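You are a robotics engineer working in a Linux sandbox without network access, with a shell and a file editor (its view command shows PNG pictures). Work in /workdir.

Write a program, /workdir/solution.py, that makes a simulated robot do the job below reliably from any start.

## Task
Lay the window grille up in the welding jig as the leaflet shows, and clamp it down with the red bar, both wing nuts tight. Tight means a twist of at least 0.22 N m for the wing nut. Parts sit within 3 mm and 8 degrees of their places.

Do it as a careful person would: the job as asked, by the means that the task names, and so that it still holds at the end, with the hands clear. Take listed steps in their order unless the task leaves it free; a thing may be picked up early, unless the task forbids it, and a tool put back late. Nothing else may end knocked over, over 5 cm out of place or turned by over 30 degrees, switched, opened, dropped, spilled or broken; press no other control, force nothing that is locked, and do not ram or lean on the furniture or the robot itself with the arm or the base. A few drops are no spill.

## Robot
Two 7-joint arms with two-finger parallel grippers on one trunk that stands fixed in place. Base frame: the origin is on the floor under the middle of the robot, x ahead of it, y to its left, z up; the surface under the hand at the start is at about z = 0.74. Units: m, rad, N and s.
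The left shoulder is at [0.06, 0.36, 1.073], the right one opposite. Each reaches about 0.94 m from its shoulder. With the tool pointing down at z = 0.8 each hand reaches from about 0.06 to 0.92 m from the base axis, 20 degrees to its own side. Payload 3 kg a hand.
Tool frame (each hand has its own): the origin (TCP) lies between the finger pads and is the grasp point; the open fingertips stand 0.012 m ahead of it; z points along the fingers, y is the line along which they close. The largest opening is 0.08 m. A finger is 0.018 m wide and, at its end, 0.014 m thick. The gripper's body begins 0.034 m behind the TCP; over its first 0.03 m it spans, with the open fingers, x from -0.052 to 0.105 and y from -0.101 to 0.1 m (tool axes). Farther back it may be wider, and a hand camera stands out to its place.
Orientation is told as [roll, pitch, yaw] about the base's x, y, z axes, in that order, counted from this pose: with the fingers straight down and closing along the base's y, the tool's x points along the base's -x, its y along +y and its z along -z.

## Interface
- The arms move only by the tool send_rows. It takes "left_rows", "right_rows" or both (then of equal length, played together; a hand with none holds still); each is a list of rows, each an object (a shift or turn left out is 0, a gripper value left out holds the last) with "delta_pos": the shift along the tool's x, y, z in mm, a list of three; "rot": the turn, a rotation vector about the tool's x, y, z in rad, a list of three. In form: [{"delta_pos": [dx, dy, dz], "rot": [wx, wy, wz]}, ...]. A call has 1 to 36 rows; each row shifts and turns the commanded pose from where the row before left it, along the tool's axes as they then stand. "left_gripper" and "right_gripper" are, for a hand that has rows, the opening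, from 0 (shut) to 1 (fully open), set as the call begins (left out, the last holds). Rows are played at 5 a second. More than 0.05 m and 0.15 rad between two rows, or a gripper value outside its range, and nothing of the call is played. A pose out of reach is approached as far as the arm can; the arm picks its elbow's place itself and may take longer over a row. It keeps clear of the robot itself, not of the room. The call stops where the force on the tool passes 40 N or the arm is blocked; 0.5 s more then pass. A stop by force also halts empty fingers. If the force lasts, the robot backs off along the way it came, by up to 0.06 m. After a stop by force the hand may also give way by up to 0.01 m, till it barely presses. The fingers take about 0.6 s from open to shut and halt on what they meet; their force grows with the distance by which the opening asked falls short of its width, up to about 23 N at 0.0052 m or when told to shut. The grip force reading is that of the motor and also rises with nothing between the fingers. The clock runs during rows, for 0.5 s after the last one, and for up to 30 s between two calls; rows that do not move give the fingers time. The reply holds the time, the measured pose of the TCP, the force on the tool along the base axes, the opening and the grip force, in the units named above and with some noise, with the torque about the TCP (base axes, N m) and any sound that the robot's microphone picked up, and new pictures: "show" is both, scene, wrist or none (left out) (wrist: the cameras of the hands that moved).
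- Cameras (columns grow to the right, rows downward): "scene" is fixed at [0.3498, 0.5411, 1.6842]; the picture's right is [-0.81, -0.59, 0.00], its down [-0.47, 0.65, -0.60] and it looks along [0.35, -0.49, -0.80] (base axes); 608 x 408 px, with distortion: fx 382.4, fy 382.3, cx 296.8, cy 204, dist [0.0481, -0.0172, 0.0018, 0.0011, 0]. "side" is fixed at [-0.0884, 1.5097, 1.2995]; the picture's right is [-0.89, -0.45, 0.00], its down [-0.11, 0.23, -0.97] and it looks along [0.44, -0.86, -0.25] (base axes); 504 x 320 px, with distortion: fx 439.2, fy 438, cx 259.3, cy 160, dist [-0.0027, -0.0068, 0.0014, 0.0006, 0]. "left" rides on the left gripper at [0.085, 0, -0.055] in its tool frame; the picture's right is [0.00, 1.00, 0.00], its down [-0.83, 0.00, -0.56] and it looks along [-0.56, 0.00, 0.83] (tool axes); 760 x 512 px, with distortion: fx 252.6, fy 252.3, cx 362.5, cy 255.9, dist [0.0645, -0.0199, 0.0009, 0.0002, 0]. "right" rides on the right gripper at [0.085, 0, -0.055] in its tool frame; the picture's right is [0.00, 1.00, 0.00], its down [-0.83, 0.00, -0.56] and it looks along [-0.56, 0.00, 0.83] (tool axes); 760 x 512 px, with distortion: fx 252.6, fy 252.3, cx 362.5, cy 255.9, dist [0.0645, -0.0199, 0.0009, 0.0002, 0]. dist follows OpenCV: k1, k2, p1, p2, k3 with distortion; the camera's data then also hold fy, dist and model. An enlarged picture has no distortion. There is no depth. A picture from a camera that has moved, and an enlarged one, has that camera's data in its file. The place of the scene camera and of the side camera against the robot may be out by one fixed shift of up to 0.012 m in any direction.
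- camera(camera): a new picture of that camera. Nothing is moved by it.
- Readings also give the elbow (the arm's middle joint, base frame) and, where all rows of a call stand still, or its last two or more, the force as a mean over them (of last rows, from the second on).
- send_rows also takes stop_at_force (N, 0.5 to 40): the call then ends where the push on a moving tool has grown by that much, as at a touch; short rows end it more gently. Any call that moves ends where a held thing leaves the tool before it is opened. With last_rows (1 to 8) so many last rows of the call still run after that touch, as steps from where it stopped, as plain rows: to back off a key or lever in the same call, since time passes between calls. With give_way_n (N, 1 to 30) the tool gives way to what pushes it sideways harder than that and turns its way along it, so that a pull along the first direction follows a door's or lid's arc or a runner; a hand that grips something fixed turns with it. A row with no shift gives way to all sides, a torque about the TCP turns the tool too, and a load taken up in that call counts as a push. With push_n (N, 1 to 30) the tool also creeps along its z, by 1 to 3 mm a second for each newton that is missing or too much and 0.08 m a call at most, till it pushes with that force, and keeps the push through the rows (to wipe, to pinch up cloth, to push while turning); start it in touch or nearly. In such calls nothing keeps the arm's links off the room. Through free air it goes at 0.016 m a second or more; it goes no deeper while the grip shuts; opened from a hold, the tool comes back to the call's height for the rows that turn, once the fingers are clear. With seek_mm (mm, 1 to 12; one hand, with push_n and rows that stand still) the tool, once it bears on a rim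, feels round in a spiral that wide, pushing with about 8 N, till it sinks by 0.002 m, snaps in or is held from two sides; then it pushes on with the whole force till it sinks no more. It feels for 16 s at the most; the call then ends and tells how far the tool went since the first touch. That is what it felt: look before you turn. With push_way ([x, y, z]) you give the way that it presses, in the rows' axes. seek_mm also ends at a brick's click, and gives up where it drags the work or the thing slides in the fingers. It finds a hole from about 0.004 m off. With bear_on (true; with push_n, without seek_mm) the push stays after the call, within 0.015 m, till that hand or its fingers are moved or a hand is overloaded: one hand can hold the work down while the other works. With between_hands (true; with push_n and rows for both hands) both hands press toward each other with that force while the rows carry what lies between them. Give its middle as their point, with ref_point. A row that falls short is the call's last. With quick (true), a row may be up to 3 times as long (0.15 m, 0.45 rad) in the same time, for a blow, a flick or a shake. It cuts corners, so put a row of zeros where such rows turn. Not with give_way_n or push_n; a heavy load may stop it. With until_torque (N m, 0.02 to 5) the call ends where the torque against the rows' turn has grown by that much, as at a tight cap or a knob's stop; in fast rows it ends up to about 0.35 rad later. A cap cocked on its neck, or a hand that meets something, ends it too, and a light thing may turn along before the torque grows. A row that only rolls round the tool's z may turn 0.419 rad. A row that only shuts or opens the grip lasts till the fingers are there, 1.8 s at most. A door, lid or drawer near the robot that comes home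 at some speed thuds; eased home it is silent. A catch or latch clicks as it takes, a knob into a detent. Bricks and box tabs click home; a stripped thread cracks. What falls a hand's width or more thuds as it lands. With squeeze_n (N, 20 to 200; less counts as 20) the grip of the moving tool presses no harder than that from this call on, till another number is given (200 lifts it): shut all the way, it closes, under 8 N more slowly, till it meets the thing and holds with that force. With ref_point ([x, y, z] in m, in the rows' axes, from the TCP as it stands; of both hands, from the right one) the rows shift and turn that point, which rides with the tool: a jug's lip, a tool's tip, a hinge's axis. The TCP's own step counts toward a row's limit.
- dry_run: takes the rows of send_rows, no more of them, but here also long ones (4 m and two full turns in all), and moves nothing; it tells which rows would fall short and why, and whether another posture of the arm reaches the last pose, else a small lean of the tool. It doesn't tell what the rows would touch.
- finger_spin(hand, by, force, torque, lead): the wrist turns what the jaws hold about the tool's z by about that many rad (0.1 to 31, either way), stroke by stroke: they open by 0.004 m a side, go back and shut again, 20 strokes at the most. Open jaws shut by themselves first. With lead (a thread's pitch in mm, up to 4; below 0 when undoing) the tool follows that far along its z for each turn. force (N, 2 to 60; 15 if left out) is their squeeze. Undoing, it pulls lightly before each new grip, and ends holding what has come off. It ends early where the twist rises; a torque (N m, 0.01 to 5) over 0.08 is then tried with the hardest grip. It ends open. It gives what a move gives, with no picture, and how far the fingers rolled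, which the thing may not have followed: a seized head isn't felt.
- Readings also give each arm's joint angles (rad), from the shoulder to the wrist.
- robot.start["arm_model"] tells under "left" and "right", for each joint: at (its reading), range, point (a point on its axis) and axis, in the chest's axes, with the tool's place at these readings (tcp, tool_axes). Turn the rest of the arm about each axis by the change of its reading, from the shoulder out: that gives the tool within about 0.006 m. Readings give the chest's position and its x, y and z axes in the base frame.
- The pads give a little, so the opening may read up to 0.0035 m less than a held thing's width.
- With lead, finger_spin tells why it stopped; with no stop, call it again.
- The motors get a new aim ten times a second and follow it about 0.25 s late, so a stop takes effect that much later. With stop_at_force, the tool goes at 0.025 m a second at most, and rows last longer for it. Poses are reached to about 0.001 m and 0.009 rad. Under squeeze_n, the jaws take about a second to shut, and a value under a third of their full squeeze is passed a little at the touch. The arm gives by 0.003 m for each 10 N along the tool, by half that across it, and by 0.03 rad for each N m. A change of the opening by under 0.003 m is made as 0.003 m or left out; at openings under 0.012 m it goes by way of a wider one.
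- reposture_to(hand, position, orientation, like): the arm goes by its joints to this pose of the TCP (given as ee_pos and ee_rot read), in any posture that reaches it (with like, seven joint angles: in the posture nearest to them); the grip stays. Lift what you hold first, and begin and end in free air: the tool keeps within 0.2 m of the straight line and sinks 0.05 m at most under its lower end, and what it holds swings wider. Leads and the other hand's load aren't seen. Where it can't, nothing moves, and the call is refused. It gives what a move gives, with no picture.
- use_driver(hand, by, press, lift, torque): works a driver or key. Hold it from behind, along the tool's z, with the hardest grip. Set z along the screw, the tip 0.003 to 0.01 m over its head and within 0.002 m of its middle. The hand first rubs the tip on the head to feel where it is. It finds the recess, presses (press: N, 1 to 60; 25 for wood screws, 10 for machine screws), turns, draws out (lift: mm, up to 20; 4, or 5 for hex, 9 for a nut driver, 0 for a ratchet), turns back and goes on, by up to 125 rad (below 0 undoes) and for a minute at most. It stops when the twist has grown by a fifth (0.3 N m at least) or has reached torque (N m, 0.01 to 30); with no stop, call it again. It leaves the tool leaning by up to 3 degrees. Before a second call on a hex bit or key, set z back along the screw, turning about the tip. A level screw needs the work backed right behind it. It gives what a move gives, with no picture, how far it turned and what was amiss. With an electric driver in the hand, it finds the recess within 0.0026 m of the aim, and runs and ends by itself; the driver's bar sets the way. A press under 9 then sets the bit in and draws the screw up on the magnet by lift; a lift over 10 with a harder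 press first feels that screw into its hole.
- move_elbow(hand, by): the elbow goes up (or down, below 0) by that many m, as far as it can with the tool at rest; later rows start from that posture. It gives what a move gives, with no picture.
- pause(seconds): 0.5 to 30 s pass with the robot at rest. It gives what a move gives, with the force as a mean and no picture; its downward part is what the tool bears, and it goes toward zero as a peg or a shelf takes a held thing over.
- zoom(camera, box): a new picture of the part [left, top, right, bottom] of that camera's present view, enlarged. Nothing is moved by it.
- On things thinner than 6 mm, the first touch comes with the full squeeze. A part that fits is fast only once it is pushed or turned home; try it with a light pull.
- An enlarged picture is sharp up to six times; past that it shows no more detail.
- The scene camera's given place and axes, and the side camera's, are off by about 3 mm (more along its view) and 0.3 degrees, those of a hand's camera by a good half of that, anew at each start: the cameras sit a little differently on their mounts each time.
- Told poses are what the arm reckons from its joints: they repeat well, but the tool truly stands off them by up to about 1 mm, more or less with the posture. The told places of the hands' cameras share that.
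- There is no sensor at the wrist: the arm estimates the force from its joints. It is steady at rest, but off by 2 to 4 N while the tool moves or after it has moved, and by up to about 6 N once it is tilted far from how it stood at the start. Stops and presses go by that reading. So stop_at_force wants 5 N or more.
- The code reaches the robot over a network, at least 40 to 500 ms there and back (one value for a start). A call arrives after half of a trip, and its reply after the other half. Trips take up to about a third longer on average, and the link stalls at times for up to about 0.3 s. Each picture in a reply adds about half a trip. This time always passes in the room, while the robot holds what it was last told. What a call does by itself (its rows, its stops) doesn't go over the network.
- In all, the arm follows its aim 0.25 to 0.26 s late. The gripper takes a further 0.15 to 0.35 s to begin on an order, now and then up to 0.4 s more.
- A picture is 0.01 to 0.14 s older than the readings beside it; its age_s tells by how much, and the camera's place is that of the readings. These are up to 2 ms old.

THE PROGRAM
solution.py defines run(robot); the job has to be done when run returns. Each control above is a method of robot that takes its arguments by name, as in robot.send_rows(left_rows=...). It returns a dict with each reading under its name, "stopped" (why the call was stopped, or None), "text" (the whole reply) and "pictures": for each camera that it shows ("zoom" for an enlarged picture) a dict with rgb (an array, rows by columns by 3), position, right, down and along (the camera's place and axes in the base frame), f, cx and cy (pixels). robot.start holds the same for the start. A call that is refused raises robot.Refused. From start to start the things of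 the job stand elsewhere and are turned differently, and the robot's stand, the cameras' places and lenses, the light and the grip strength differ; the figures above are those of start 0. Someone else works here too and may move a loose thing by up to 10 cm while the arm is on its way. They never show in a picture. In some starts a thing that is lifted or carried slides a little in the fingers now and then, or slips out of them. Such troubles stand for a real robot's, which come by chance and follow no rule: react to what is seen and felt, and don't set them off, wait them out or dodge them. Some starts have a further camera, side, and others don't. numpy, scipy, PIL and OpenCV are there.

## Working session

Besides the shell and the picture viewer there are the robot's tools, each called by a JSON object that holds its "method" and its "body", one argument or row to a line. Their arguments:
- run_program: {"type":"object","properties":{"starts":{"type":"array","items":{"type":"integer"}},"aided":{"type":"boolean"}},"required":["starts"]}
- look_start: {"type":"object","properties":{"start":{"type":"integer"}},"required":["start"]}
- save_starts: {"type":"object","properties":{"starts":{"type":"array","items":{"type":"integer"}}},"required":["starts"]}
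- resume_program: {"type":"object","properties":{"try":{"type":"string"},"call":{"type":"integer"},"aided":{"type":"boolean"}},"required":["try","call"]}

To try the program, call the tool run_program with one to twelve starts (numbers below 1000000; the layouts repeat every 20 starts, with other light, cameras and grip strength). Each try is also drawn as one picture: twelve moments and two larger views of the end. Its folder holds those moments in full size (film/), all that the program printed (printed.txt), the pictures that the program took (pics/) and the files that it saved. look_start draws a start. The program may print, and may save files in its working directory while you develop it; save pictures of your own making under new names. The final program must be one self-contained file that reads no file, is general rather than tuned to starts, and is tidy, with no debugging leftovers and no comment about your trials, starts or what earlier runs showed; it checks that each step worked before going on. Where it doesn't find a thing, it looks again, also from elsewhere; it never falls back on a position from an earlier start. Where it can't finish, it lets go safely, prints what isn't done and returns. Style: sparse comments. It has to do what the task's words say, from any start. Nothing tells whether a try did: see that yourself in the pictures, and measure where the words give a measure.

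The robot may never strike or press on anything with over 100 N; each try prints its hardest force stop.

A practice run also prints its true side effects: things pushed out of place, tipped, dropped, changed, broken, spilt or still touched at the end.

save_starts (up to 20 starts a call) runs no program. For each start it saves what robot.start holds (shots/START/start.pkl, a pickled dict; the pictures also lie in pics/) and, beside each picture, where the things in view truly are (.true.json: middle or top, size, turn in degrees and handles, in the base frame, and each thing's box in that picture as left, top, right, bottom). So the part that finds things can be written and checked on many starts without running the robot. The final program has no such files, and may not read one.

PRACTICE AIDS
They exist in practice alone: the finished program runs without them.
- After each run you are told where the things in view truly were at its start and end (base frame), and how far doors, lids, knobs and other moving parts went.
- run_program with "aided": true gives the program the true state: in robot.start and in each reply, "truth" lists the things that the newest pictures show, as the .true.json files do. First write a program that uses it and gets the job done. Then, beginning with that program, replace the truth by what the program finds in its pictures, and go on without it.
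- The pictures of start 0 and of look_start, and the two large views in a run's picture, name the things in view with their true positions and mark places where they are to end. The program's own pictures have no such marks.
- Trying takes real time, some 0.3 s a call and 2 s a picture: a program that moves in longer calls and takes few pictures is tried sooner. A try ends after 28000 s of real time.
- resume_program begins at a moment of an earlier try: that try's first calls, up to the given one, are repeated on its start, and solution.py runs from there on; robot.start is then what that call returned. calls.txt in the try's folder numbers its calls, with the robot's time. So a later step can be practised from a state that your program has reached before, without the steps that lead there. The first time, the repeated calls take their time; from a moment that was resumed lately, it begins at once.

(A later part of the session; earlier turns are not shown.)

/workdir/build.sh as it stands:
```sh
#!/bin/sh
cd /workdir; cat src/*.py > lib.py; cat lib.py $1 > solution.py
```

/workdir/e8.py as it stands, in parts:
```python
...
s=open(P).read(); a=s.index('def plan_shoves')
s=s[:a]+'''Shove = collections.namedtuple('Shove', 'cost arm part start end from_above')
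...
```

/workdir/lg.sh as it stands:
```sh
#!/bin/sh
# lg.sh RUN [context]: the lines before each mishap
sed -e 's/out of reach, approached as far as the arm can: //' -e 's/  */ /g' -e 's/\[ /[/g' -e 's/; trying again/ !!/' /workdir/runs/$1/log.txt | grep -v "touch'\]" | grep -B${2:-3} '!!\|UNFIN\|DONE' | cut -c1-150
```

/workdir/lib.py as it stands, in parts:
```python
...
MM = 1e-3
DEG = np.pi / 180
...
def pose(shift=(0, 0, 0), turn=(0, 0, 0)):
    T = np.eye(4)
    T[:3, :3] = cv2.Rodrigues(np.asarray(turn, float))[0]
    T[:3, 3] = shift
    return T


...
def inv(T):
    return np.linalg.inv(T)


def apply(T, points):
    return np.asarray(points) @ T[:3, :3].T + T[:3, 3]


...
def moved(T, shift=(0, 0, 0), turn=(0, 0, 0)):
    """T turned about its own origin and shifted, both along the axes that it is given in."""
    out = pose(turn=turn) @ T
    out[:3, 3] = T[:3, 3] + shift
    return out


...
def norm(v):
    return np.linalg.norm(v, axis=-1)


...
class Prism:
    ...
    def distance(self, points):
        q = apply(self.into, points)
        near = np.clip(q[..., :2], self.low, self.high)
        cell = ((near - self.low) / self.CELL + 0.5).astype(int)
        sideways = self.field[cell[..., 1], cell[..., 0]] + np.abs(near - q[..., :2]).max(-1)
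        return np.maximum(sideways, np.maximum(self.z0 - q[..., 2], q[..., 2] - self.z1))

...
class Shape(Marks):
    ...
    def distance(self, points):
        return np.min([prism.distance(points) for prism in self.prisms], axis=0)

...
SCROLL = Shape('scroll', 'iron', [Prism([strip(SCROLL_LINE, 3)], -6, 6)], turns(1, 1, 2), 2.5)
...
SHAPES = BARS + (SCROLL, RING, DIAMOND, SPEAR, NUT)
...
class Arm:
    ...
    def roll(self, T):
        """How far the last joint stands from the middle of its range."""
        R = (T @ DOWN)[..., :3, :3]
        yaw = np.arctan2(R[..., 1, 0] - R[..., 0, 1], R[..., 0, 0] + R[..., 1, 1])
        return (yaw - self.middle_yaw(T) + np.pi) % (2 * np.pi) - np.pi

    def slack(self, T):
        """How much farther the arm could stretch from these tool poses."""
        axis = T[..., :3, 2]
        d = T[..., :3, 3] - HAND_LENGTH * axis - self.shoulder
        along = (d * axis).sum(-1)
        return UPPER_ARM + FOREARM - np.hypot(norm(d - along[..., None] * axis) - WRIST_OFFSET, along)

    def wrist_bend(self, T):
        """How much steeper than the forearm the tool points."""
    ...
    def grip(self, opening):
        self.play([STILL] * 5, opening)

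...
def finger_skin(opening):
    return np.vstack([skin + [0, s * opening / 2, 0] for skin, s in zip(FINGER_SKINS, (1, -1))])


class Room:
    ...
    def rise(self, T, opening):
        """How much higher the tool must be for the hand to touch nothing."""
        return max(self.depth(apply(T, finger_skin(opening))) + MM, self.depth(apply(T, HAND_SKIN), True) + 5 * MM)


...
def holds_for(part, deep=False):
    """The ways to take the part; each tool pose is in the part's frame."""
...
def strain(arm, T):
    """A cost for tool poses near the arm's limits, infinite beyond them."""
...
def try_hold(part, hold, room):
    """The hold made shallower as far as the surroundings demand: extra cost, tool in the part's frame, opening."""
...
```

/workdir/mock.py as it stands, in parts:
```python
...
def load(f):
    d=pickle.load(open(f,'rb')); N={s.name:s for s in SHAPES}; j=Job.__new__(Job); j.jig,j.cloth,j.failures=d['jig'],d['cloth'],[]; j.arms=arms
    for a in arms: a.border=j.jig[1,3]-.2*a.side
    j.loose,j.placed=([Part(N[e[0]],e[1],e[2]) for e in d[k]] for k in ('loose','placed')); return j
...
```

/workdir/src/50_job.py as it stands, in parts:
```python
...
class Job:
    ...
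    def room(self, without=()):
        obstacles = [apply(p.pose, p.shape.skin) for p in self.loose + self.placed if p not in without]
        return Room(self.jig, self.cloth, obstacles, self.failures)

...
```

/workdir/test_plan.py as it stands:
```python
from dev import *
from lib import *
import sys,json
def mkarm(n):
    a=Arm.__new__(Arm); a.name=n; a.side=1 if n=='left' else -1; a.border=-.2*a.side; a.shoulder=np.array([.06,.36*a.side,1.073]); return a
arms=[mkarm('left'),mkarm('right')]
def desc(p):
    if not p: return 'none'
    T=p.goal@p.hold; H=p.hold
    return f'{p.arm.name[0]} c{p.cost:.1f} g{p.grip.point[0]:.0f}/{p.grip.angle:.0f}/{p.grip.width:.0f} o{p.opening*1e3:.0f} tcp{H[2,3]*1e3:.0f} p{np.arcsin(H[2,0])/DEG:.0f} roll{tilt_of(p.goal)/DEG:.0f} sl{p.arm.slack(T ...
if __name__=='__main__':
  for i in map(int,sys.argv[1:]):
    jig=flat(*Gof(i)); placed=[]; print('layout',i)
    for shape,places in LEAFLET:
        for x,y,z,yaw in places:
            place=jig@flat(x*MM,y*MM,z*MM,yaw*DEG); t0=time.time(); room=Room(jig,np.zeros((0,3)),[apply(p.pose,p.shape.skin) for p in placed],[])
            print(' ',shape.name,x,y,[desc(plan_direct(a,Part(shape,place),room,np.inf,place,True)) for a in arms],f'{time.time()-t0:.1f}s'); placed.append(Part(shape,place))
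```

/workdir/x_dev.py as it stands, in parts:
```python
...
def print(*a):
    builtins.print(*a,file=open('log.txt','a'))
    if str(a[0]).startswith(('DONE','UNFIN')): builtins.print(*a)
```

View /workdir/v/a.png

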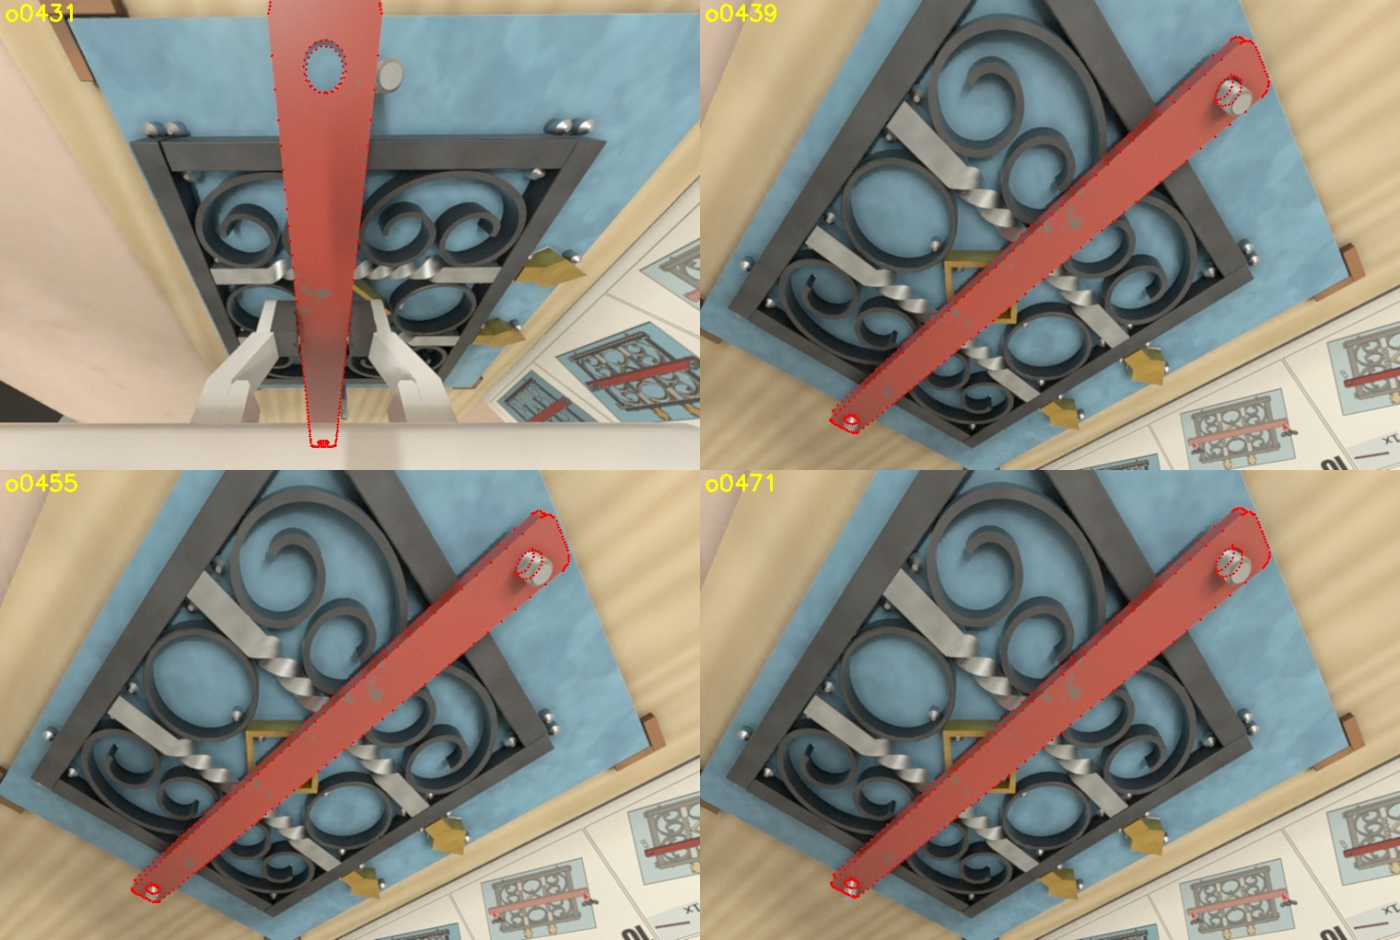

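```bash
cd /workdir && grep -h "lower.*partz 3[0-9]" runs/02[68]_*/log.txt | sed -e 's/  */ /g' | cut -c1-110; grep -B4 -A2 "40 N\|passed" runs/028_start61/log.txt | sed -e 's/  */ /g' | cut -c1-170 | head -20; ./lg.sh 028_start69 4 | sed -n '/#22[0-9]/,/#24/p' | head -20
```

```text
 #427 lower True [0. 0.4 0.9][0.1 0.3 0.2] F[-0.2 -0.5 -0.7] w39.1 partz 33.4
 #457 lower True [-0.5 -0.9 0.8][-0.1 -0.2 -0. ] F[-0.4 3.3 1.2] w39.1 partz 33.3
 #357 lower True [-0.5 0.4 0.9][0.3 0.3 0.1] F[-2.9 0.2 5.1] w39.3 partz 33.4
 #359 lower True [-0.2 -0.2 1.5][-0. 0. 0.2] F[-2.8 -0.2 4. ] w39.4 partz 34.0
 #411 lower False [ 0.1 -0.3 2.1][ 0.1 -0. -0. ] F[ 0.4 -3.8 9.5] w39.4 partz 34.6
 #439 lower False [-0.1 -0.3 2.3][-0.2 -0.3 -0.1] F[-5.3 -2.4 12.5] w39.4 partz 34.8
 #463 lower True [-0.3 -0.3 1.9][-0.1 0.3 -0.3] F[-3.1 -3.3 8.4] w39.4 partz 34.4
 #484 lower True [-0.4 0.8 0.7][-0. -0.1 0. ] F[-1.7 1. 2.5] w39.1 partz 33.2
 #514 lower True [-0.6 -0.5 2. ][-0.1 -0. 0.1] F[-0.2 -2.1 1.6] w39.1 partz 34.5
 #351 lower True [0.3 0.3 1.3][ 0.2 0.1 -0.1] F[-0.9 0.3 2.7] w38.9 partz 33.8
 #384 lower True [ 0.2 -0.4 1.3][-0.1 0.1 0.1] F[-0.8 -2.4 0.1] w38.9 partz 33.8
 #378 lower True [0.2 0.8 0.9][ 0. -0. 0.2] F[-0.7 0.2 -0.2] w39.2 partz 33.4
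 #410 lower True [-0.1 -0.4 1.9][ 0.2 -0.1 0.1] F[ 0.3 -1. 3.2] w39.2 partz 34.4
 #284 inspect 0.4 0.78 [0.3 0. 0. ][ 0. -0. 0.7] true [0.774, 0.041, 0.762] y-89.0 t0
#284 == 14 spear tip cpu51
 #284 pick r c0.9 at[ 420.9 -257.1 744.4] t0 g0/59/21 o33 tcp8 p5 roll0 sl280 to [440.3 -6.5]
 #286 again 0.96 [-0.7 1.4 0.6][ 0. 0. -0.3] true [0.421, -0.255, 0.746] y-20.0 t0
 #288 ! ['stopped in row 6 (right hand): the force on the tool passed its limit at 40 N (the readings are from after the stop)']
 #289 grip 21.1
 #296 observe cl89 sp76 wi77/t123 wi64
 #222 track 0.93 [-0.8 -0. -0. ][-0. -0. -1.]
 #222 track 0.80 [-1.4 0.5 -6. ][6. -6.4 -1.3]
 #222 inspect 1.3 0.93 [-0.8 -0. -0. ][-0. -0. -1.] true [0.799, 0.044, 0.762] y-91.0 t0
#222 == 9 scroll cpu58
the scroll cannot be gripped !!
 #225 observe cl90 sc93/t12 ri93 ri90 di92 sp96/t36 sp97 wi81 wi78
the scroll cannot be gripped !!
 #227 observe cl90 sc97/t12 ri93 ri90 di92 sp96/t36 sp97 wi81 wi78
the scroll cannot be gripped !!
--
 #339 register 0.92 n220 [-1.2 -1. 0.2][-0. 0. -0.1]
 #339 track 0.47 [1.7 -0.6 0. ][0. 0. 2.1]
 #339 track 0.68 [1.3 -1.7 -1.5][30.2 -4.5 4.1]
 #339 inspect inf 0.68 [1.3 -1.7 6. ][7.8 -14.4 0.6] true [0.877, -0.06, 0.767] y-86.0 t18
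the spear tip does not sit in its place !!
 #339 pick r c2.9 at[874.9 -60.5 766.2] t16 g0/121/21 o33 tcp12 p25 roll0 sl4 to [873.6 -58.8]
 #341 again 0.98 [1.8 2.7 -3.4][8.2 5.9 3.5] true [0.877, -0.06, 0.767] y-86.0 t18
the spear tip needs another grip !!
--
 #360 inspect 0.8 0.82 [0.2 0.7 0. ][0. 0. -0.1] true [0.874, -0.059, 0.762] y-90.0 t0
```

```bash
cd /workdir && cat src/40_plan.py
```

```text
# ---------------------------------------------------------------- planning

@dataclass
class Grip:
    """A way to hold a part: the point between the jaws and their width in mm, their direction in degrees."""
    point: tuple
    angle: float
    width: float
    cost: float = 0.0
    firm: bool = True
    above: float = 6.0
    bites: tuple = (12,)


def wall_grips(line, cost):
    points, tangents = along_line(line * MM, 8 * MM, closed=False)
    return [Grip((*p / MM, 0), np.arctan2(t[1], t[0]) / DEG + 90, 3, cost + norm(p) / 0.03, firm=False)
            for p, t in zip(points, tangents)]


def bar_grips(shape):
    _, half_width, half_height = shape.high / MM
    bites = (12, 10) if shape is RAIL else (12,)
    return [Grip((x, 0, 0), 90, 2 * half_width, min((x / 30) ** 2, 3 + abs(x) / 20), abs(x) < 45, half_height, bites)
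            for x in np.arange(-60, 61, 6)]


SHALLOW, ANY_BITE = (5.5, 7), (5.5, 7, 12)
GRIPS = {shape: bar_grips(shape) for shape in BARS} | {
    SCROLL: [Grip((0, 2.3, 0), 90, 51.5, bites=SHALLOW), Grip((0, -8.5, 0), 0, 16)] + wall_grips(SCROLL_LINE, 1),
    RING: [Grip((0, 0, 0), a, 56, bites=SHALLOW) for a in range(0, 180, 20)] + wall_grips(circle(26), 1),
    DIAMOND: [Grip((0, 0, 0), a, 39, bites=ANY_BITE) for a in (45, 135)]
    + [Grip((12.75 * i, 12.75 * j, 0), 45 * i * j, 3, 1.5, firm=False) for i in (1, -1) for j in (1, -1)],
    SPEAR: [Grip((x, 0, 0), a, width, cost, bites=ANY_BITE) for x, a, width, cost in
            [(0, 59, 20.6, 0), (0, 121, 20.6, 0), (0, 90, 24, 0.8), (-17, 90, 12, 0.5), (0, 0, 40, 1)]],
    NUT: [Grip((0, 0, 10), 0, 40, above=3), Grip((0, 0, 0), 90, 18, 1.5, firm=False)],
}
FINGER_SKINS = [finger.skin(4.5 * MM) for finger in FINGERS]
HAND_SKIN = np.vstack([Prism([rectangle(*box[:4])], *box[4:]).skin(spacing * MM) for box, spacing in [
    ((-20, 20, -101, 101, -105, -34), 14), ((-52, -20, -22, 22, -85, -47), 14), ((70, 111, -14, 14, -86, -50), 14),
    ((-55, 55, -55, 55, -230, -105), 40)]])
CLOTH_TOP, SLIGHT_DENT = 0.13, 0.042
PAD = lattice(np.linspace(-8.3, 8.3, 18), [0], np.linspace(-5.5, 11.2, 18)) * MM


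@functools.lru_cache(64)
def finger_skin(opening):
    return np.vstack([skin + [0, s * opening / 2, 0] for skin, s in zip(FINGER_SKINS, (1, -1))])


class Room:
    """A map of how high things stand on the table, in the jig's frame. The cloth is firm below and soft above."""
    CORNER, CELLS = np.array([-0.5, -0.8]), np.array([950, 1600])

    def __init__(self, jig, cloth, obstacles, failures):
        self.into, self.failures = inv(jig), failures
        heights, covered = self.fixtures().copy(), np.zeros(self.CELLS, np.uint8)
        covered[self.cells(apply(self.into, cloth))] = 1
        self.into_cloth = MM * cv2.distanceTransform(cv2.dilate(covered, np.ones((5, 5), np.uint8)), cv2.DIST_L2, 3)
        for points in [cloth, *obstacles]:
            q = apply(self.into, points)
            np.maximum.at(heights, self.cells(q), q[:, 2])
        self.near, self.wide = (cv2.dilate(heights, np.ones((n, n), np.uint8)) for n in (3, 15))

    @classmethod
    def cells(cls, q):
        return tuple(np.clip(np.round((q[:, :2] - cls.CORNER) / MM), 0, cls.CELLS - 1).astype(int).T)

    @classmethod
    @functools.cache
    def fixtures(cls):
        q = lattice(*map(np.arange, cls.CELLS)) * MM + cls.CORNER
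        leaflet = np.minimum(3 * (q[:, 0] - LEAFLET_FOOT), 0.3) * (np.abs(q[:, 1]) < LEAFLET_HALF_WIDTH)
        heights = np.maximum(ground(q), TABLE_TOP + leaflet)
        heights[(outside(PLATE, q) < 7 * MM) & (np.abs(q[:, None] - PLATE).min(1).max(1) < 22 * MM)] = 2 * MM
        heights[(q[:, 0] > BACK_WALL) | (q[:, 1] < SIDE_WALL)] = 2
        heights = heights.reshape(cls.CELLS).astype(np.float32)
        posts = np.vstack([post.skin(MM) for post in POSTS])
        np.maximum.at(heights, cls.cells(posts), posts[:, 2])
        return heights

    def depth(self, points, wide=False):
        q = apply(self.into, points)
        return ((self.wide if wide else self.near)[self.cells(q)] - q[:, 2]).max()

    def cloth_depth(self, points):
        q = apply(self.into, points)
        inside = self.into_cloth[self.cells(q)]
        return np.where(inside > 0, np.minimum(0.05 + 2 * inside, CLOTH_TOP) - q[:, 2], -1).max()

    def dent(self, T):
        """How far the hand reaches into the cloth from the side."""
        q = apply(self.into @ T, HAND_SKIN)
        return (self.into_cloth[self.cells(q)] - np.maximum(q[:, 2] - 0.05, 0) / 2)[q[:, 2] < CLOTH_TOP].max(initial=0)

    def failures_near(self, T):
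        """How often a grip like this one has failed."""
        return sum(norm((T - U)[:3, 3]) < 10 * MM and abs(T[:3, 1] @ U[:3, 1]) > 0.95 for U in self.failures)

    def rise(self, T, opening):
        """How much higher the tool must be for the hand to touch nothing."""
        return max(self.depth(apply(T, finger_skin(opening))) + MM, self.depth(apply(T, HAND_SKIN), True) + 5 * MM)


@dataclass
class Plan:
    cost: float
    arm: Arm
    part: Part
    grip: Grip
    hold: np.ndarray
    opening: float
    goal: np.ndarray
    askew: float = 0.0


Hold = collections.namedtuple('Hold', 'grip tool pitch bite firm')


@functools.cache
def pad_offset(pitch, bite):
    """The tool's pose, in a frame on the part's top with z down, when its pads reach this far below the top."""
    T = pose(turn=(0, pitch * DEG, 0))
    pad = apply(T, PAD)
    lowest = pad[:, 2].max() + 0.5 * MM
    return moved(T, (-pad[pad[:, 2] > lowest - bite * MM, 0].mean(), 0, bite * MM - lowest))


def weakness(pitch, bite):
    return (pitch / 30) ** 2 + 2 * np.maximum(1 - bite / (10 + 4 * np.abs(pitch) / 40), 0) ** 1.5


def holds_for(part, deep=False):
    """The ways to take the part; each tool pose is in the part's frame."""
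    holds, into, upright = [], inv(part.pose), tilt_of(part.pose) < 50 * DEG
    for grip in GRIPS[part.shape]:
        axis = part.pose[:3, :2] @ [np.cos(grip.angle * DEG), np.sin(grip.angle * DEG)]
        for square in (True, False):
            if not (upright and abs(axis[2]) < 0.35 if square else abs(axis[2]) < 0.7
                    and (abs(axis[2]) > 0.1 or not upright)):
                continue
            y, z = (axis, -part.pose[:3, 2]) if square else (unit(axis * [1, 1, 0]), -UP)
            for s in (1, -1):
                top = pose(apply(part.pose, np.array(grip.point) * MM) - z * grip.above * MM)
                top[:3, :3] = np.c_[np.cross(s * y, z), s * y, z]
                holds += [Hold(grip, into @ top @ pad_offset(pitch, bite), pitch, bite, grip.firm and square)
                          for pitch in range(-50, 51, 5) for bite in ((12,) if deep else grip.bites)]
    return holds


def strain(arm, T):
    """A cost for tool poses near the arm's limits, infinite beyond them."""
    slack, roll = arm.slack(T), np.abs(arm.roll(T)) / (150 * DEG)
    cost = np.maximum(1 - slack / (15 * MM), 0) + 0.3 * roll ** 4
    own_side = (arm.side * (apply_each(T, np.outer([0, -HAND_LENGTH], UP))[..., 1] - arm.border) > 0).all(-1)
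    able = (slack > 2 * MM) & (roll < 1) & (T[..., 2, 2] < -0.4) & (arm.wrist_bend(T) > 6 * DEG)
    return np.where(able & own_side, cost, np.inf)


def try_hold(part, hold, room):
    """The hold made shallower as far as the surroundings demand: extra cost, tool in the part's frame, opening."""
    best, down = (np.inf, None, None), (hold.tool @ pose(turn=(0, -hold.pitch * DEG, 0)))[:3, 2]
    there = part.pose @ hold.tool
    doubt = 0.8 * room.failures_near(there) + max(room.dent(there) - SLIGHT_DENT, 0) / (5 * MM) if room else 0
    for play, cost in ((6, 0), (4, 0.05), (2.5, 0.3), (1.5, 0.8)):
        opening = (hold.grip.width + 2 * play) * MM
        rise = max(room.rise(there, opening), 0) if room else 0
        tool, bite = moved(hold.tool, -down * rise), hold.bite - rise / MM
        cost += doubt + weakness(hold.pitch, bite) - weakness(hold.pitch, hold.bite)
        if bite > 4 and cost < best[0] and all(part.shape.distance(apply(tool, skin)).min() > clearance * MM for
                                               skin, clearance in ((finger_skin(opening), 0.4 * play), (HAND_SKIN, 4))):
            best = cost, tool, opening
            if rise == 0:
                break
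    return best


def cheapest(bounds, finish, limit=np.inf):
    """The cheapest plan, trying index pairs in the order of the lower bounds of their costs."""
    best = None
    for k in np.argsort(bounds, axis=None)[:2500]:
        if bounds.flat[k] >= limit:
            break
        plan = finish(bounds.flat[k], *np.unravel_index(k, bounds.shape))
        if plan and plan.cost < limit:
            best, limit = plan, plan.cost
    return best


def release_opening(grip):
    return (grip.width + 4) * MM


def ways_to_lie(shape, place):
    """The poses in which the part may be let go at its place, each with a cost. Square bars may be rolled."""
    spins = [S for S in shape.symmetries if S[2, 2] > 0.99]
    if shape is NUT:
        spins = [moved(S, UP * THREAD_TRAVEL) for S in turns(24)]
    rolls = np.arange(-25, 26, 2.5) * DEG if shape in SQUARE_BARS else np.zeros(1)
    bulges = 6 * MM * (np.cos(rolls) + np.abs(np.sin(rolls)) - 1)
    goals = [place @ S @ pose((0, -np.sign(r) * b, b), (r, 0, 0)) for S in spins for r, b in zip(rolls, bulges)]
    return np.array(goals), np.tile(np.abs(rolls) / (10 * DEG) + (rolls / (15 * DEG)) ** 2, len(spins))


def blindness(shape, tool):
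    """A cost for how poorly the camera sees the nearer end of a held bar, or the hole in it."""
    if shape not in BARS:
        return 0.0
    camera = tool @ CAMERA
    end = [np.sign(camera[0, 3]) * (STUD_SPAN * MM if shape is CLAMP else shape.high[0]), 0, shape.high[2]]
    ray = unit(end - camera[:3, 3])
    in_view = ray @ camera[:3, 1] > -0.64 and (end - camera[:3, 3]) @ camera[:3, 2] > 22 * MM
    return 4 * ray[0] ** 2 if in_view else np.inf


def plan_direct(arm, part, room, limit, place, ideal=False):
    """The best plan that takes the part straight to its place. An ideal plan ignores how it is picked up."""
    holds = [h for h in holds_for(part) if h.firm and (part.shape not in (CLAMP, NUT) or h.pitch == 0)]
    if not holds:
        return None
    tools = np.array([h.tool for h in holds])
    goals, goal_costs = ways_to_lie(part.shape, place)
    puts = goals[None] @ tools[:, None]
    bounds = strain(arm, puts) + goal_costs
    bounds += [[h.grip.cost + weakness(h.pitch, h.bite) + blindness(part.shape, h.tool)] for h in holds]
    if not ideal:
        bounds += 0.5 * strain(arm, part.pose @ tools)[:, None]
    if part.shape is RING:
        bounds += 3 * (puts[..., :3, 1] @ room.into[0, :3]) ** 2
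    if part.shape is NUT:
        bounds[(arm.roll(puts) < 50 * DEG) | (arm.slack(puts) < 15 * MM)] = np.inf
    tried = functools.cache(lambda i: try_hold(part, holds[i], None if ideal else room))

    def finish(bound, i, j):
        cost, tool, opening = tried(i)
        if tool is not None:
            fall = max(room.rise(goals[j] @ tool, release_opening(holds[i].grip)) / MM, 0)
            if fall < 11:
                return Plan(bound + cost + 0.1 * fall + 0.5 * max(fall - 7, 0), arm, part, holds[i].grip, tool, opening,
                            goals[j])

    return cheapest(bounds, finish, limit)


def put_down_poses(shape, tools, spot, jig):
    """For each hold, tool poses that set the part down at the spot, and the part's poses then."""
    turned = np.array([tool_at(spot, yaw * DEG, pitch * DEG)
                       for yaw in range(0, 360, 20) for pitch in range(-65, 66, 5)])
    goals = turned[None] @ inv(tools)[:, None]
    lowest = (goals[..., 2, :3] @ shape.corners[ConvexHull(shape.corners).vertices].T).min(-1)
    goals[..., :3, 3] = spot + UP * (jig[2, 3] + ground(apply(inv(jig), spot)) - spot[2] - lowest)[..., None]
    return goals @ tools[:, None], goals


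def awkwardness(shape, goals):
    """A cost for leaving the part tilted, most of all so far that it topples, or a bar across the table."""
    tilt = np.arccos(np.clip(goals[..., 2, 2] if shape is NUT else np.abs(goals[..., 2, 2]), -1, 1)) / DEG
    return tilt / 15 + 12 * ramp(tilt, 30, 55) + 8 * (shape in BARS) * (1 - np.abs(goals[..., 1, 0]))


def plan_fetch(arm, part, room, limit, spot, onward):
    """The best plan that lays the part at a free spot. onward lists the cost of taking it from there, by its yaw."""
    holds = holds_for(part, deep=True)
    if not holds:
        return None
    costs = strain(arm, part.pose @ np.array([h.tool for h in holds]))
    costs += [h.grip.cost + weakness(h.pitch, h.bite) for h in holds]
    tried, pitches = [], collections.Counter()
    for i in np.argsort(costs)[:min((costs < limit).sum(), 900)]:
        cost, tool, opening = try_hold(part, holds[i], room) if pitches[holds[i].pitch] < 6 else (0, None, 0)
        if tool is not None:
            tried.append((costs[i] + cost, holds[i].grip, tool, opening))
            pitches[holds[i].pitch] += 1
    if not tried:
        return None
    puts, goals = put_down_poses(part.shape, np.array([t[2] for t in tried]), spot, inv(room.into))
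    bounds = strain(arm, puts) + awkwardness(part.shape, goals) + [[t[0]] for t in tried]
    bounds += np.interp(np.arctan2(goals[..., 1, 0], goals[..., 0, 0]),
                        np.linspace(0, 2 * np.pi, len(onward), endpoint=False), onward, period=2 * np.pi)

    def finish(bound, i, j):
        _, grip, tool, opening = tried[i]
        fall = max(room.rise(puts[i, j], opening) / MM, 0)
        if fall < (20 if part.shape is NUT else 6):
            return Plan(bound + 0.1 * fall, arm, part, grip, tool, opening, goals[i, j])

    return cheapest(bounds, finish, limit)


def best_plan(planner, arms, parts, room_for, limit=np.inf):
    """The best plan for any arm and part. A square bar turns to fit the jaws, so they may take it askew."""
    best = None
    for part in parts:
        room, square = room_for([part]), part.shape in SQUARE_BARS
        for askew, face, arm in itertools.product((0, 15, -15, 28, -28) if square else (0,),
                                                  (0, 90, -90) if square else (0,), arms):
            turned, extra = part.pose @ pose(turn=((askew + face) * DEG, 0, 0)), abs(askew) / 7
            if face == 0 or tilt_of(turned) < 50 * DEG:
                plan = planner(arm, Part(part.shape, turned), room, limit - extra)
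                if plan:
                    limit = plan.cost + extra
                    best = replace(plan, cost=limit, part=part, askew=(askew + face) * DEG)
    return best


def way_out(arm, part, way, room):
    """How far the part has to slide this way until it can be gripped, or None if something is in its path."""
    holds = [h for h in holds_for(part, deep=True) if h.pitch == 0 and h.grip.firm]
    core = apply(part.pose, 0.7 * part.shape.sparse)
    for length in np.arange(0.02, 0.26, 0.015):
        there = Part(part.shape, moved(part.pose, way * length))
        if room.depth(core + way * (length + 0.015 + 0.3 * part.shape.radius)) > 0:
            return None
        for hold in holds:
            cost, _, opening = try_hold(there, hold, room)
            T = there.pose @ hold.tool
            if cost + strain(arm, T) < 1 and opening / MM > hold.grip.width + 7 and room.dent(T) < SLIGHT_DENT / 2:
                return length + 0.015
    return None


Shove = collections.namedtuple('Shove', 'cost arm part start end from_above')


def first_touch(part, T, way, from_above):
    """Where the tool, turned as in T, starts a shove: behind the part, or on top of its leading end."""
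    corners, tips = apply(part.pose, part.shape.corners), apply(T, finger_skin(0))
    bottom, top, lowest = corners[:, 2].min(), corners[:, 2].max(), tips[:, 2].min()
    if from_above:
        body = apply(part.pose, part.shape.body)
        touch = body[norm(body - part.at - way * 0.7 * part.shape.radius).argmin()]
        return moved(T, np.r_[touch[:2] - tips[tips[:, 2] < lowest + 0.5 * MM, :2].mean(0), top - lowest])
    leading = (tips[tips[:, 2] < lowest + top - bottom] @ way).max()
    return moved(T, way * ((corners @ way).min() - leading - 7 * MM) + UP * (bottom + 2.5 * MM - lowest))


def plan_shoves(arm, part, room):
    """Ways to push or drag a hemmed-in part into the open with shut fingers."""
    height = np.ptp(apply(part.pose, part.shape.corners)[:, 2])
    outward = unit((part.at - arm.shoulder) * [1, 1, 0])
    for angle in yaw_of(part.pose) + np.arange(0, 360, 180 if part.shape in BARS else 30) * DEG:
        way = flat(0, 0, 0, angle)[:3, 0]
        length = way_out(arm, part, way, room)
        stances = itertools.product(range(4), range(0, 41, 5), (0, 12, 20), (0, -4, 4, None)) if length else ()
        for quarter, lean, pitch, aside in stances:
            from_above, aside = aside is None, aside or 0
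            T = moved(tool_at(part.at, angle + quarter * np.pi / 2, -pitch * DEG), np.cross(UP, way) * aside * MM,
                      np.cross(outward, UP) * lean * DEG)
            start = first_touch(part, T, way, from_above)
            path = [moved(start, way * s) for s in np.linspace(0, length + 7 * MM, int(length / 0.015) + 2)]
            cost = strain(arm, start) + strain(arm, path[-1]) + length / 0.1 + way @ outward + 3 * from_above
            cost += (lean + pitch) / 15 + abs(aside) / 4 - quarter % 2 + 2 * room.failures_near(start)
            spare = 0 if from_above else height - 6 * MM
            if np.isfinite(cost) and room.rise(start, 0) <= spare:
                rise, dent = max(0, *(room.rise(U, 0) for U in path)), max(map(room.dent, path))
                if rise <= spare and dent < SLIGHT_DENT:
                    yield Shove(cost + rise / (3 * MM) + dent / (6 * MM), arm, part, raised(start, rise),
                                raised(path[-1], rise), from_above)
```

```bash
cd /workdir && grep -E "^28[5-9] " runs/028_start61/full.txt | cut -c1-230; sed -n '/#222 == 9/,/#257 insp/p' runs/028_start69/log.txt | sed -e 's/  */ /g' | cut -c1-140 | sed -n '6,14p'; ls runs/028_start69/state*; cat mock.py | head -50
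```

```text
285 send_rows r 577.0 [0.4222, -0.2558, 0.7865] [-0.002, 0.087, 0.689] [-0.8, -0.4, 1.1] [0.13, -0.17, 0.13] 0.0323 [0.461, 0.234, -0.157, 2.723, 0.01, 0.269, -0.394] [0.202, -0.3038, 1.362] None
287 send_rows r 578.9 [0.4218, -0.2549, 0.7718] [-0.002, 0.085, 0.681] [-0.2, 1.6, 3.2] [-0.05, -0.1, 0.11] 0.0323 [0.489, 0.29, -0.168, 2.71, 0.073, 0.227, -0.428] [0.2148, -0.2929, 1.353] None
288 send_rows r 580.6 [0.4216, -0.2546, 0.753] [0.0, 0.087, 0.681] [-1.0, -0.3, 2.2] [0.14, 0.0, 0.08] 0.0323 [0.463, 0.358, -0.134, 2.693, 0.096, 0.176, -0.443] [0.2329, -0.2861, 1.3399] stopped in row 6 (right hand): the force o
289 send_rows r 582.4 [0.4216, -0.2546, 0.753] [-0.002, 0.087, 0.681] [-1.0, 0.0, 2.4] [0.12, 0.0, 0.08] 0.0211 [0.463, 0.358, -0.134, 2.691, 0.096, 0.176, -0.442] [0.2329, -0.2861, 1.3399] None
the scroll cannot be gripped; trying again
 #229 observe cl90 sc93/t12 ri95 ri90 di92 sp96/t36 sp97 wi81 wi78
 #229 pick r c3.6 at[ 908.9 -460.8 750.3] t12 g0/0/16 o19 tcp11 p35 roll0 sl105 to [539.1 -4.2]
 #231 again 0.92 [ 0. -0.2 1.2][0.1 0.6 0.3] true [0.907, -0.463, 0.754] y4.0 t12
 #234 grip 13.3
 #241 observe cl90 sc91 ri95 ri90 di92 sp96/t36 sp97 wi81 wi78
 #241 pick r c0.8 at[539. -3.3 744.1] t0 g0/0/16 o19 tcp7 p-0 roll0 sl35 to [714.5 44.8]
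 #243 again 0.95 [ 0.6 -0. -0.3][ 0. -0. -0.] true [0.54, -0.004, 0.746] y-101.0 t0
 #246 grip 15.7
runs/028_start69/state119.pkl
runs/028_start69/state137.pkl
runs/028_start69/state154.pkl
runs/028_start69/state17.pkl
runs/028_start69/state173.pkl
runs/028_start69/state191.pkl
runs/028_start69/state222.pkl
runs/028_start69/state257.pkl
runs/028_start69/state281.pkl
runs/028_start69/state300.pkl
runs/028_start69/state318.pkl
runs/028_start69/state360.pkl
runs/028_start69/state420.pkl
runs/028_start69/state47.pkl
runs/028_start69/state471.pkl
runs/028_start69/state489.pkl
runs/028_start69/state519.pkl
runs/028_start69/state549.pkl
runs/028_start69/state573.pkl
runs/028_start69/state64.pkl
runs/028_start69/state94.pkl
# planning-only run from a saved state: mock.py 026s47:17 [first step]
from test_plan import *
import os
def load(f):
    d=pickle.load(open(f,'rb')); N={s.name:s for s in SHAPES}; j=Job.__new__(Job); j.jig,j.cloth,j.failures=d['jig'],d['cloth'],[]; j.arms=arms
    for a in arms: a.border=j.jig[1,3]-.2*a.side
    j.loose,j.placed=([Part(N[e[0]],e[1],e[2]) for e in d[k]] for k in ('loose','placed')); return j
def fall(j,p): return max(j.room([p.part]).rise(p.goal@p.hold,release_opening(p.grip)),0)*1e3
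if __name__=='__main__':
 for arg in sys.argv[1:]:
  r,n=arg.split(':'); j=load(f"runs/{r.replace('s','_start')}/state{n}.pkl"); print('==',arg,len(j.loose))
  for shape,place in j.open_places():
    t0=time.time(); out=[]
    for k in range(5):
        parts=[p for p in j.loose if p.shape is shape]
        if not parts: out.append('MISSING'); break
        parts=[p for p in parts if j.in_jig(p)] or parts
        p=j.direct(parts,place,1.5 if k<2 else 6)
        if p: out.append(desc(p)+f' d{j.room().dent(p.part.pose@p.hold)*1e3:.0f}'+f' f{fall(j,p):.0f}'+(f' askew{p.askew/DEG:.0f}' if p.askew else '')); j.loose.remove(p.part); break
        p=j.detour(parts,place)
        if not p or j.room().dent(p.part.pose@p.hold)>SLIGHT_DENT:
            sh=[(s.cost,s.start,s.end,q) for q in parts for a in arms for s in plan_shoves(a,q,j.room([q]))]
            if not sh: out.append('STUCK'); break
            _,a,b,q=min(sh,key=lambda s:s[0]); q.pose=moved(q.pose,(b-a)[:3,3]); out.append(f'shove{((b-a)[:2,3]*1e3).round()}c{_:.1f} d{max(j.room().dent(moved(a,(b-a)[:3,3]*s/9)) for s in range(10))*1e3:.0f} z{a[:3,2].round(2)} h{(apply(a,finger_skin(0))[:,2].min()-j.jig[2,3])*1e3:.0f}'); continue
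        out.append(f'[t{tilt_of(p.part.pose)/DEG:.0f} '+desc(p)+f' f{fall(j,p):.0f}'+(f' askew{p.askew/DEG:.0f}' if p.askew else '')+']')
        p.part.pose=set_down(shape,levelled(face_up(shape,p.goal)),j.jig)
    else: out.append('LOOP')
    j.placed.append(Part(shape,place))
    if os.environ.get('BARS') and shape not in BARS: continue
    if shape is CLAMP or len(out)>1 or not p or p.cost>2.7 or time.time()-t0>5: print(' ',shape.name[:6],' '.join(out),f'{time.time()-t0:.0f}s')
```

```bash
cd /workdir && sh build.sh && cat > t11.py <<'EOF'
from mock import *
j=load('runs/028_start69/state222.pkl'); p=[p for p in j.loose if p.shape is SCROLL][0]; a=arms[1]; room=j.room([p])
print(p.at,apply(inv(j.jig),p.at)*1e3,norm((p.at-a.shoulder)[:2])*1e3)
H=holds_for(p,deep=True); T=p.pose@np.array([h.tool for h in H]); s=strain(a,T); print(len(H),np.isfinite(s).sum(),(a.slack(T)>.002).sum(),a.slack(T).max()*1e3)
for i in np.flatnonzero(a.slack(T)>.002)[:12]: print(H[i].grip.width,H[i].pitch,round(a.slack(T[i])*1e3,1),round(a.wrist_bend(T[i])/DEG),round(a.roll(T[i])/DEG),s[i],try_hold(p,H[i],room)[0],round(room.rise(T[i],(H[i].grip.width+3)*MM)*1e3,1))
import glob,json
rs=[]
for f in glob.glob('shots/*/pics/*scene*.true.json'):
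    d=json.load(open(f)); d=d if isinstance(d,list) else d.get('things',d)
    for t in d:
        c=t.get('centre') or t.get('middle')
        if c and any(s.name in t['name'] for s in SHAPES): rs.append((round(min(np.hypot(c[0]-.06,c[1]-y) for y in (.36,-.36)),3),f.split('/')[1],t['name'],c[:2]))
print(*sorted(rs)[::-1][:10],sep='\n')
EOF
python t11.py
```

```text
[ 0.90695432 -0.46171883  0.75257879] [ 150.45274971 -437.4210188    -1.60066737] 853.0406452902635
2814 301 492 44.983570690330986
16 -50 29.4 -8 -40 inf inf 60.8
16 -45 27.9 -1 -39 inf inf 51.2
16 -40 24.6 7 -38 0.0012671290869883103 inf 39.3
16 -35 19.2 16 -38 0.001188272105640512 inf 29.2
16 -30 11.9 25 -37 0.20780579146946543 inf 19.1
16 -25 2.7 37 -36 0.8227472604994491 inf 8.9
16 25 2.7 37 144 1.0732034421913608 inf 0.6
16 30 11.9 25 143 0.4542045337190129 inf 0.6
16 35 19.2 16 142 0.24345804458798984 inf 0.6
16 40 24.6 7 142 0.23931663957927662 inf 0.6
16 45 27.9 -1 141 inf inf 0.5
16 50 29.4 -8 140 inf 1.332277326325234 4.5
(np.float64(0.87), '16', 'iron scroll', [0.925, -0.271])
(np.float64(0.853), '9', 'iron scroll', [0.907, -0.463])
(np.float64(0.852), '9', 'iron scroll', [0.912, -0.342])
(np.float64(0.845), '6', 'iron scroll', [0.901, -0.273])
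(np.float64(0.838), '7', 'iron scroll', [0.891, -0.467])
(np.float64(0.835), '3', 'iron scroll', [0.894, -0.399])
(np.float64(0.835), '16', 'iron scroll', [0.895, -0.382])
(np.float64(0.834), '7', 'iron scroll', [0.894, -0.343])
(np.float64(0.832), '6', 'iron scroll', [0.873, -0.185])
(np.float64(0.832), '16', 'iron scroll', [0.873, -0.185])
```

```bash
cd /workdir
cat > t11.py <<'EOF'
from mock import *
j=load('runs/028_start69/state222.pkl'); p=[p for p in j.loose if p.shape is SCROLL][0]; a=arms[1]; room=j.room([p])
H=holds_for(p,deep=True); T=p.pose@np.array([h.tool for h in H]); s=strain(a,T)
rows=[]
for i in np.flatnonzero(np.isfinite(s)):
    o=(H[i].grip.width+5)*MM; r=room.rise(T[i],o)
    if r<.008:
        down=(H[i].tool @ pose(turn=(0, -H[i].pitch * DEG, 0)))[:3, 2]
        rows.append((np.round(H[i].grip.point[:2]).tolist(),H[i].pitch,round(s[i],1),round(r*1e3,1),[round(p.shape.distance(apply(moved(H[i].tool,-down*u*MM),finger_skin(o))).min()*1e3,1) for u in (0,3,6)]))
print(len(rows))
for r in rows[::max(len(rows)//24,1)]: print(str(r).replace('np.float64','').replace('np.float32',''))
EOF
python t11.py
```

```text
164
([0.0, -8.0], 25, (1.1), (0.4), [(-0.1), (0.5), (1.2)])
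([0.0, -8.0], 30, (0.3), (2.6), [(-1.3), (-1.0), (-0.7)])
([-27.0, -0.0], 40, (0.1), (2.2), [(-1.3), (-1.3), (-1.3)])
([-4.0, -5.0], -35, (0.0), (5.5), [(-1.2), (-1.1), (-1.4)])
([-4.0, -13.0], -25, (0.8), (5.6), [(-1.0), (-1.2), (-0.8)])
([-8.0, -20.0], 45, (0.4), (-3.0), [(-1.3), (0.1), (0.5)])
([-38.0, 4.0], 35, (0.2), (1.1), [(-1.5), (-1.3), (-1.1)])
([-35.0, 11.0], 20, (0.9), (0.4), [(-1.3), (-1.2), (-1.3)])
([-29.0, 16.0], 30, (0.1), (1.6), [(-1.0), (-1.0), (-1.0)])
([-29.0, 16.0], 20, (0.9), (-0.6), [(-0.8), (-1.5), (-1.4)])
([-23.0, 21.0], 25, (0.6), (-0.7), [(-1.2), (-1.2), (-1.0)])
([-23.0, 21.0], -30, (0.2), (-0.5), [(-1.5), (-1.5), (-1.5)])
([-23.0, 21.0], -25, (0.6), (-0.6), [(-1.2), (-1.3), (-1.3)])
([-15.0, 24.0], -40, (0.1), (6.2), [(-0.8), (-0.5), (-0.5)])
([-7.0, 26.0], -40, (0.9), (2.8), [(-0.9), (-0.7), (1.1)])
([35.0, 10.0], -25, (0.2), (-4.6), [(-1.3), (-1.5), (-1.1)])
([39.0, 3.0], -20, (0.4), (-5.5), [(-1.1), (-1.3), (-1.2)])
([40.0, -5.0], 35, (0.2), (-2.1), [(-1.2), (-0.5), (-0.5)])
([40.0, -5.0], 30, (0.3), (-6.0), [(-1.1), (-0.6), (0.3)])
([39.0, -13.0], 30, (0.1), (-2.4), [(-1.2), (-0.4), (-0.3)])
([39.0, -13.0], 25, (0.4), (-5.9), [(-1.0), (-1.0), (-0.8)])
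([35.0, -20.0], -30, (0.9), (-2.6), [(-1.4), (-0.4), (0.3)])
([35.0, -20.0], -35, (0.5), (7.0), [(-1.0), (-0.8), (0.4)])
([4.0, -4.0], 30, (0.2), (0.8), [(-1.3), (-1.3), (-1.3)])
([4.0, -4.0], 35, (0.2), (1.9), [(-1.3), (-1.3), (-0.8)])
([8.0, 3.0], 40, (0.1), (1.4), [(-1.0), (-0.7), (0.6)])
([8.0, 3.0], 30, (0.1), (1.1), [(-1.0), (-0.8), (-0.4)])
([28.0, -1.0], -25, (0.0), (-0.9), [(-1.3), (-1.3), (-1.3)])
```

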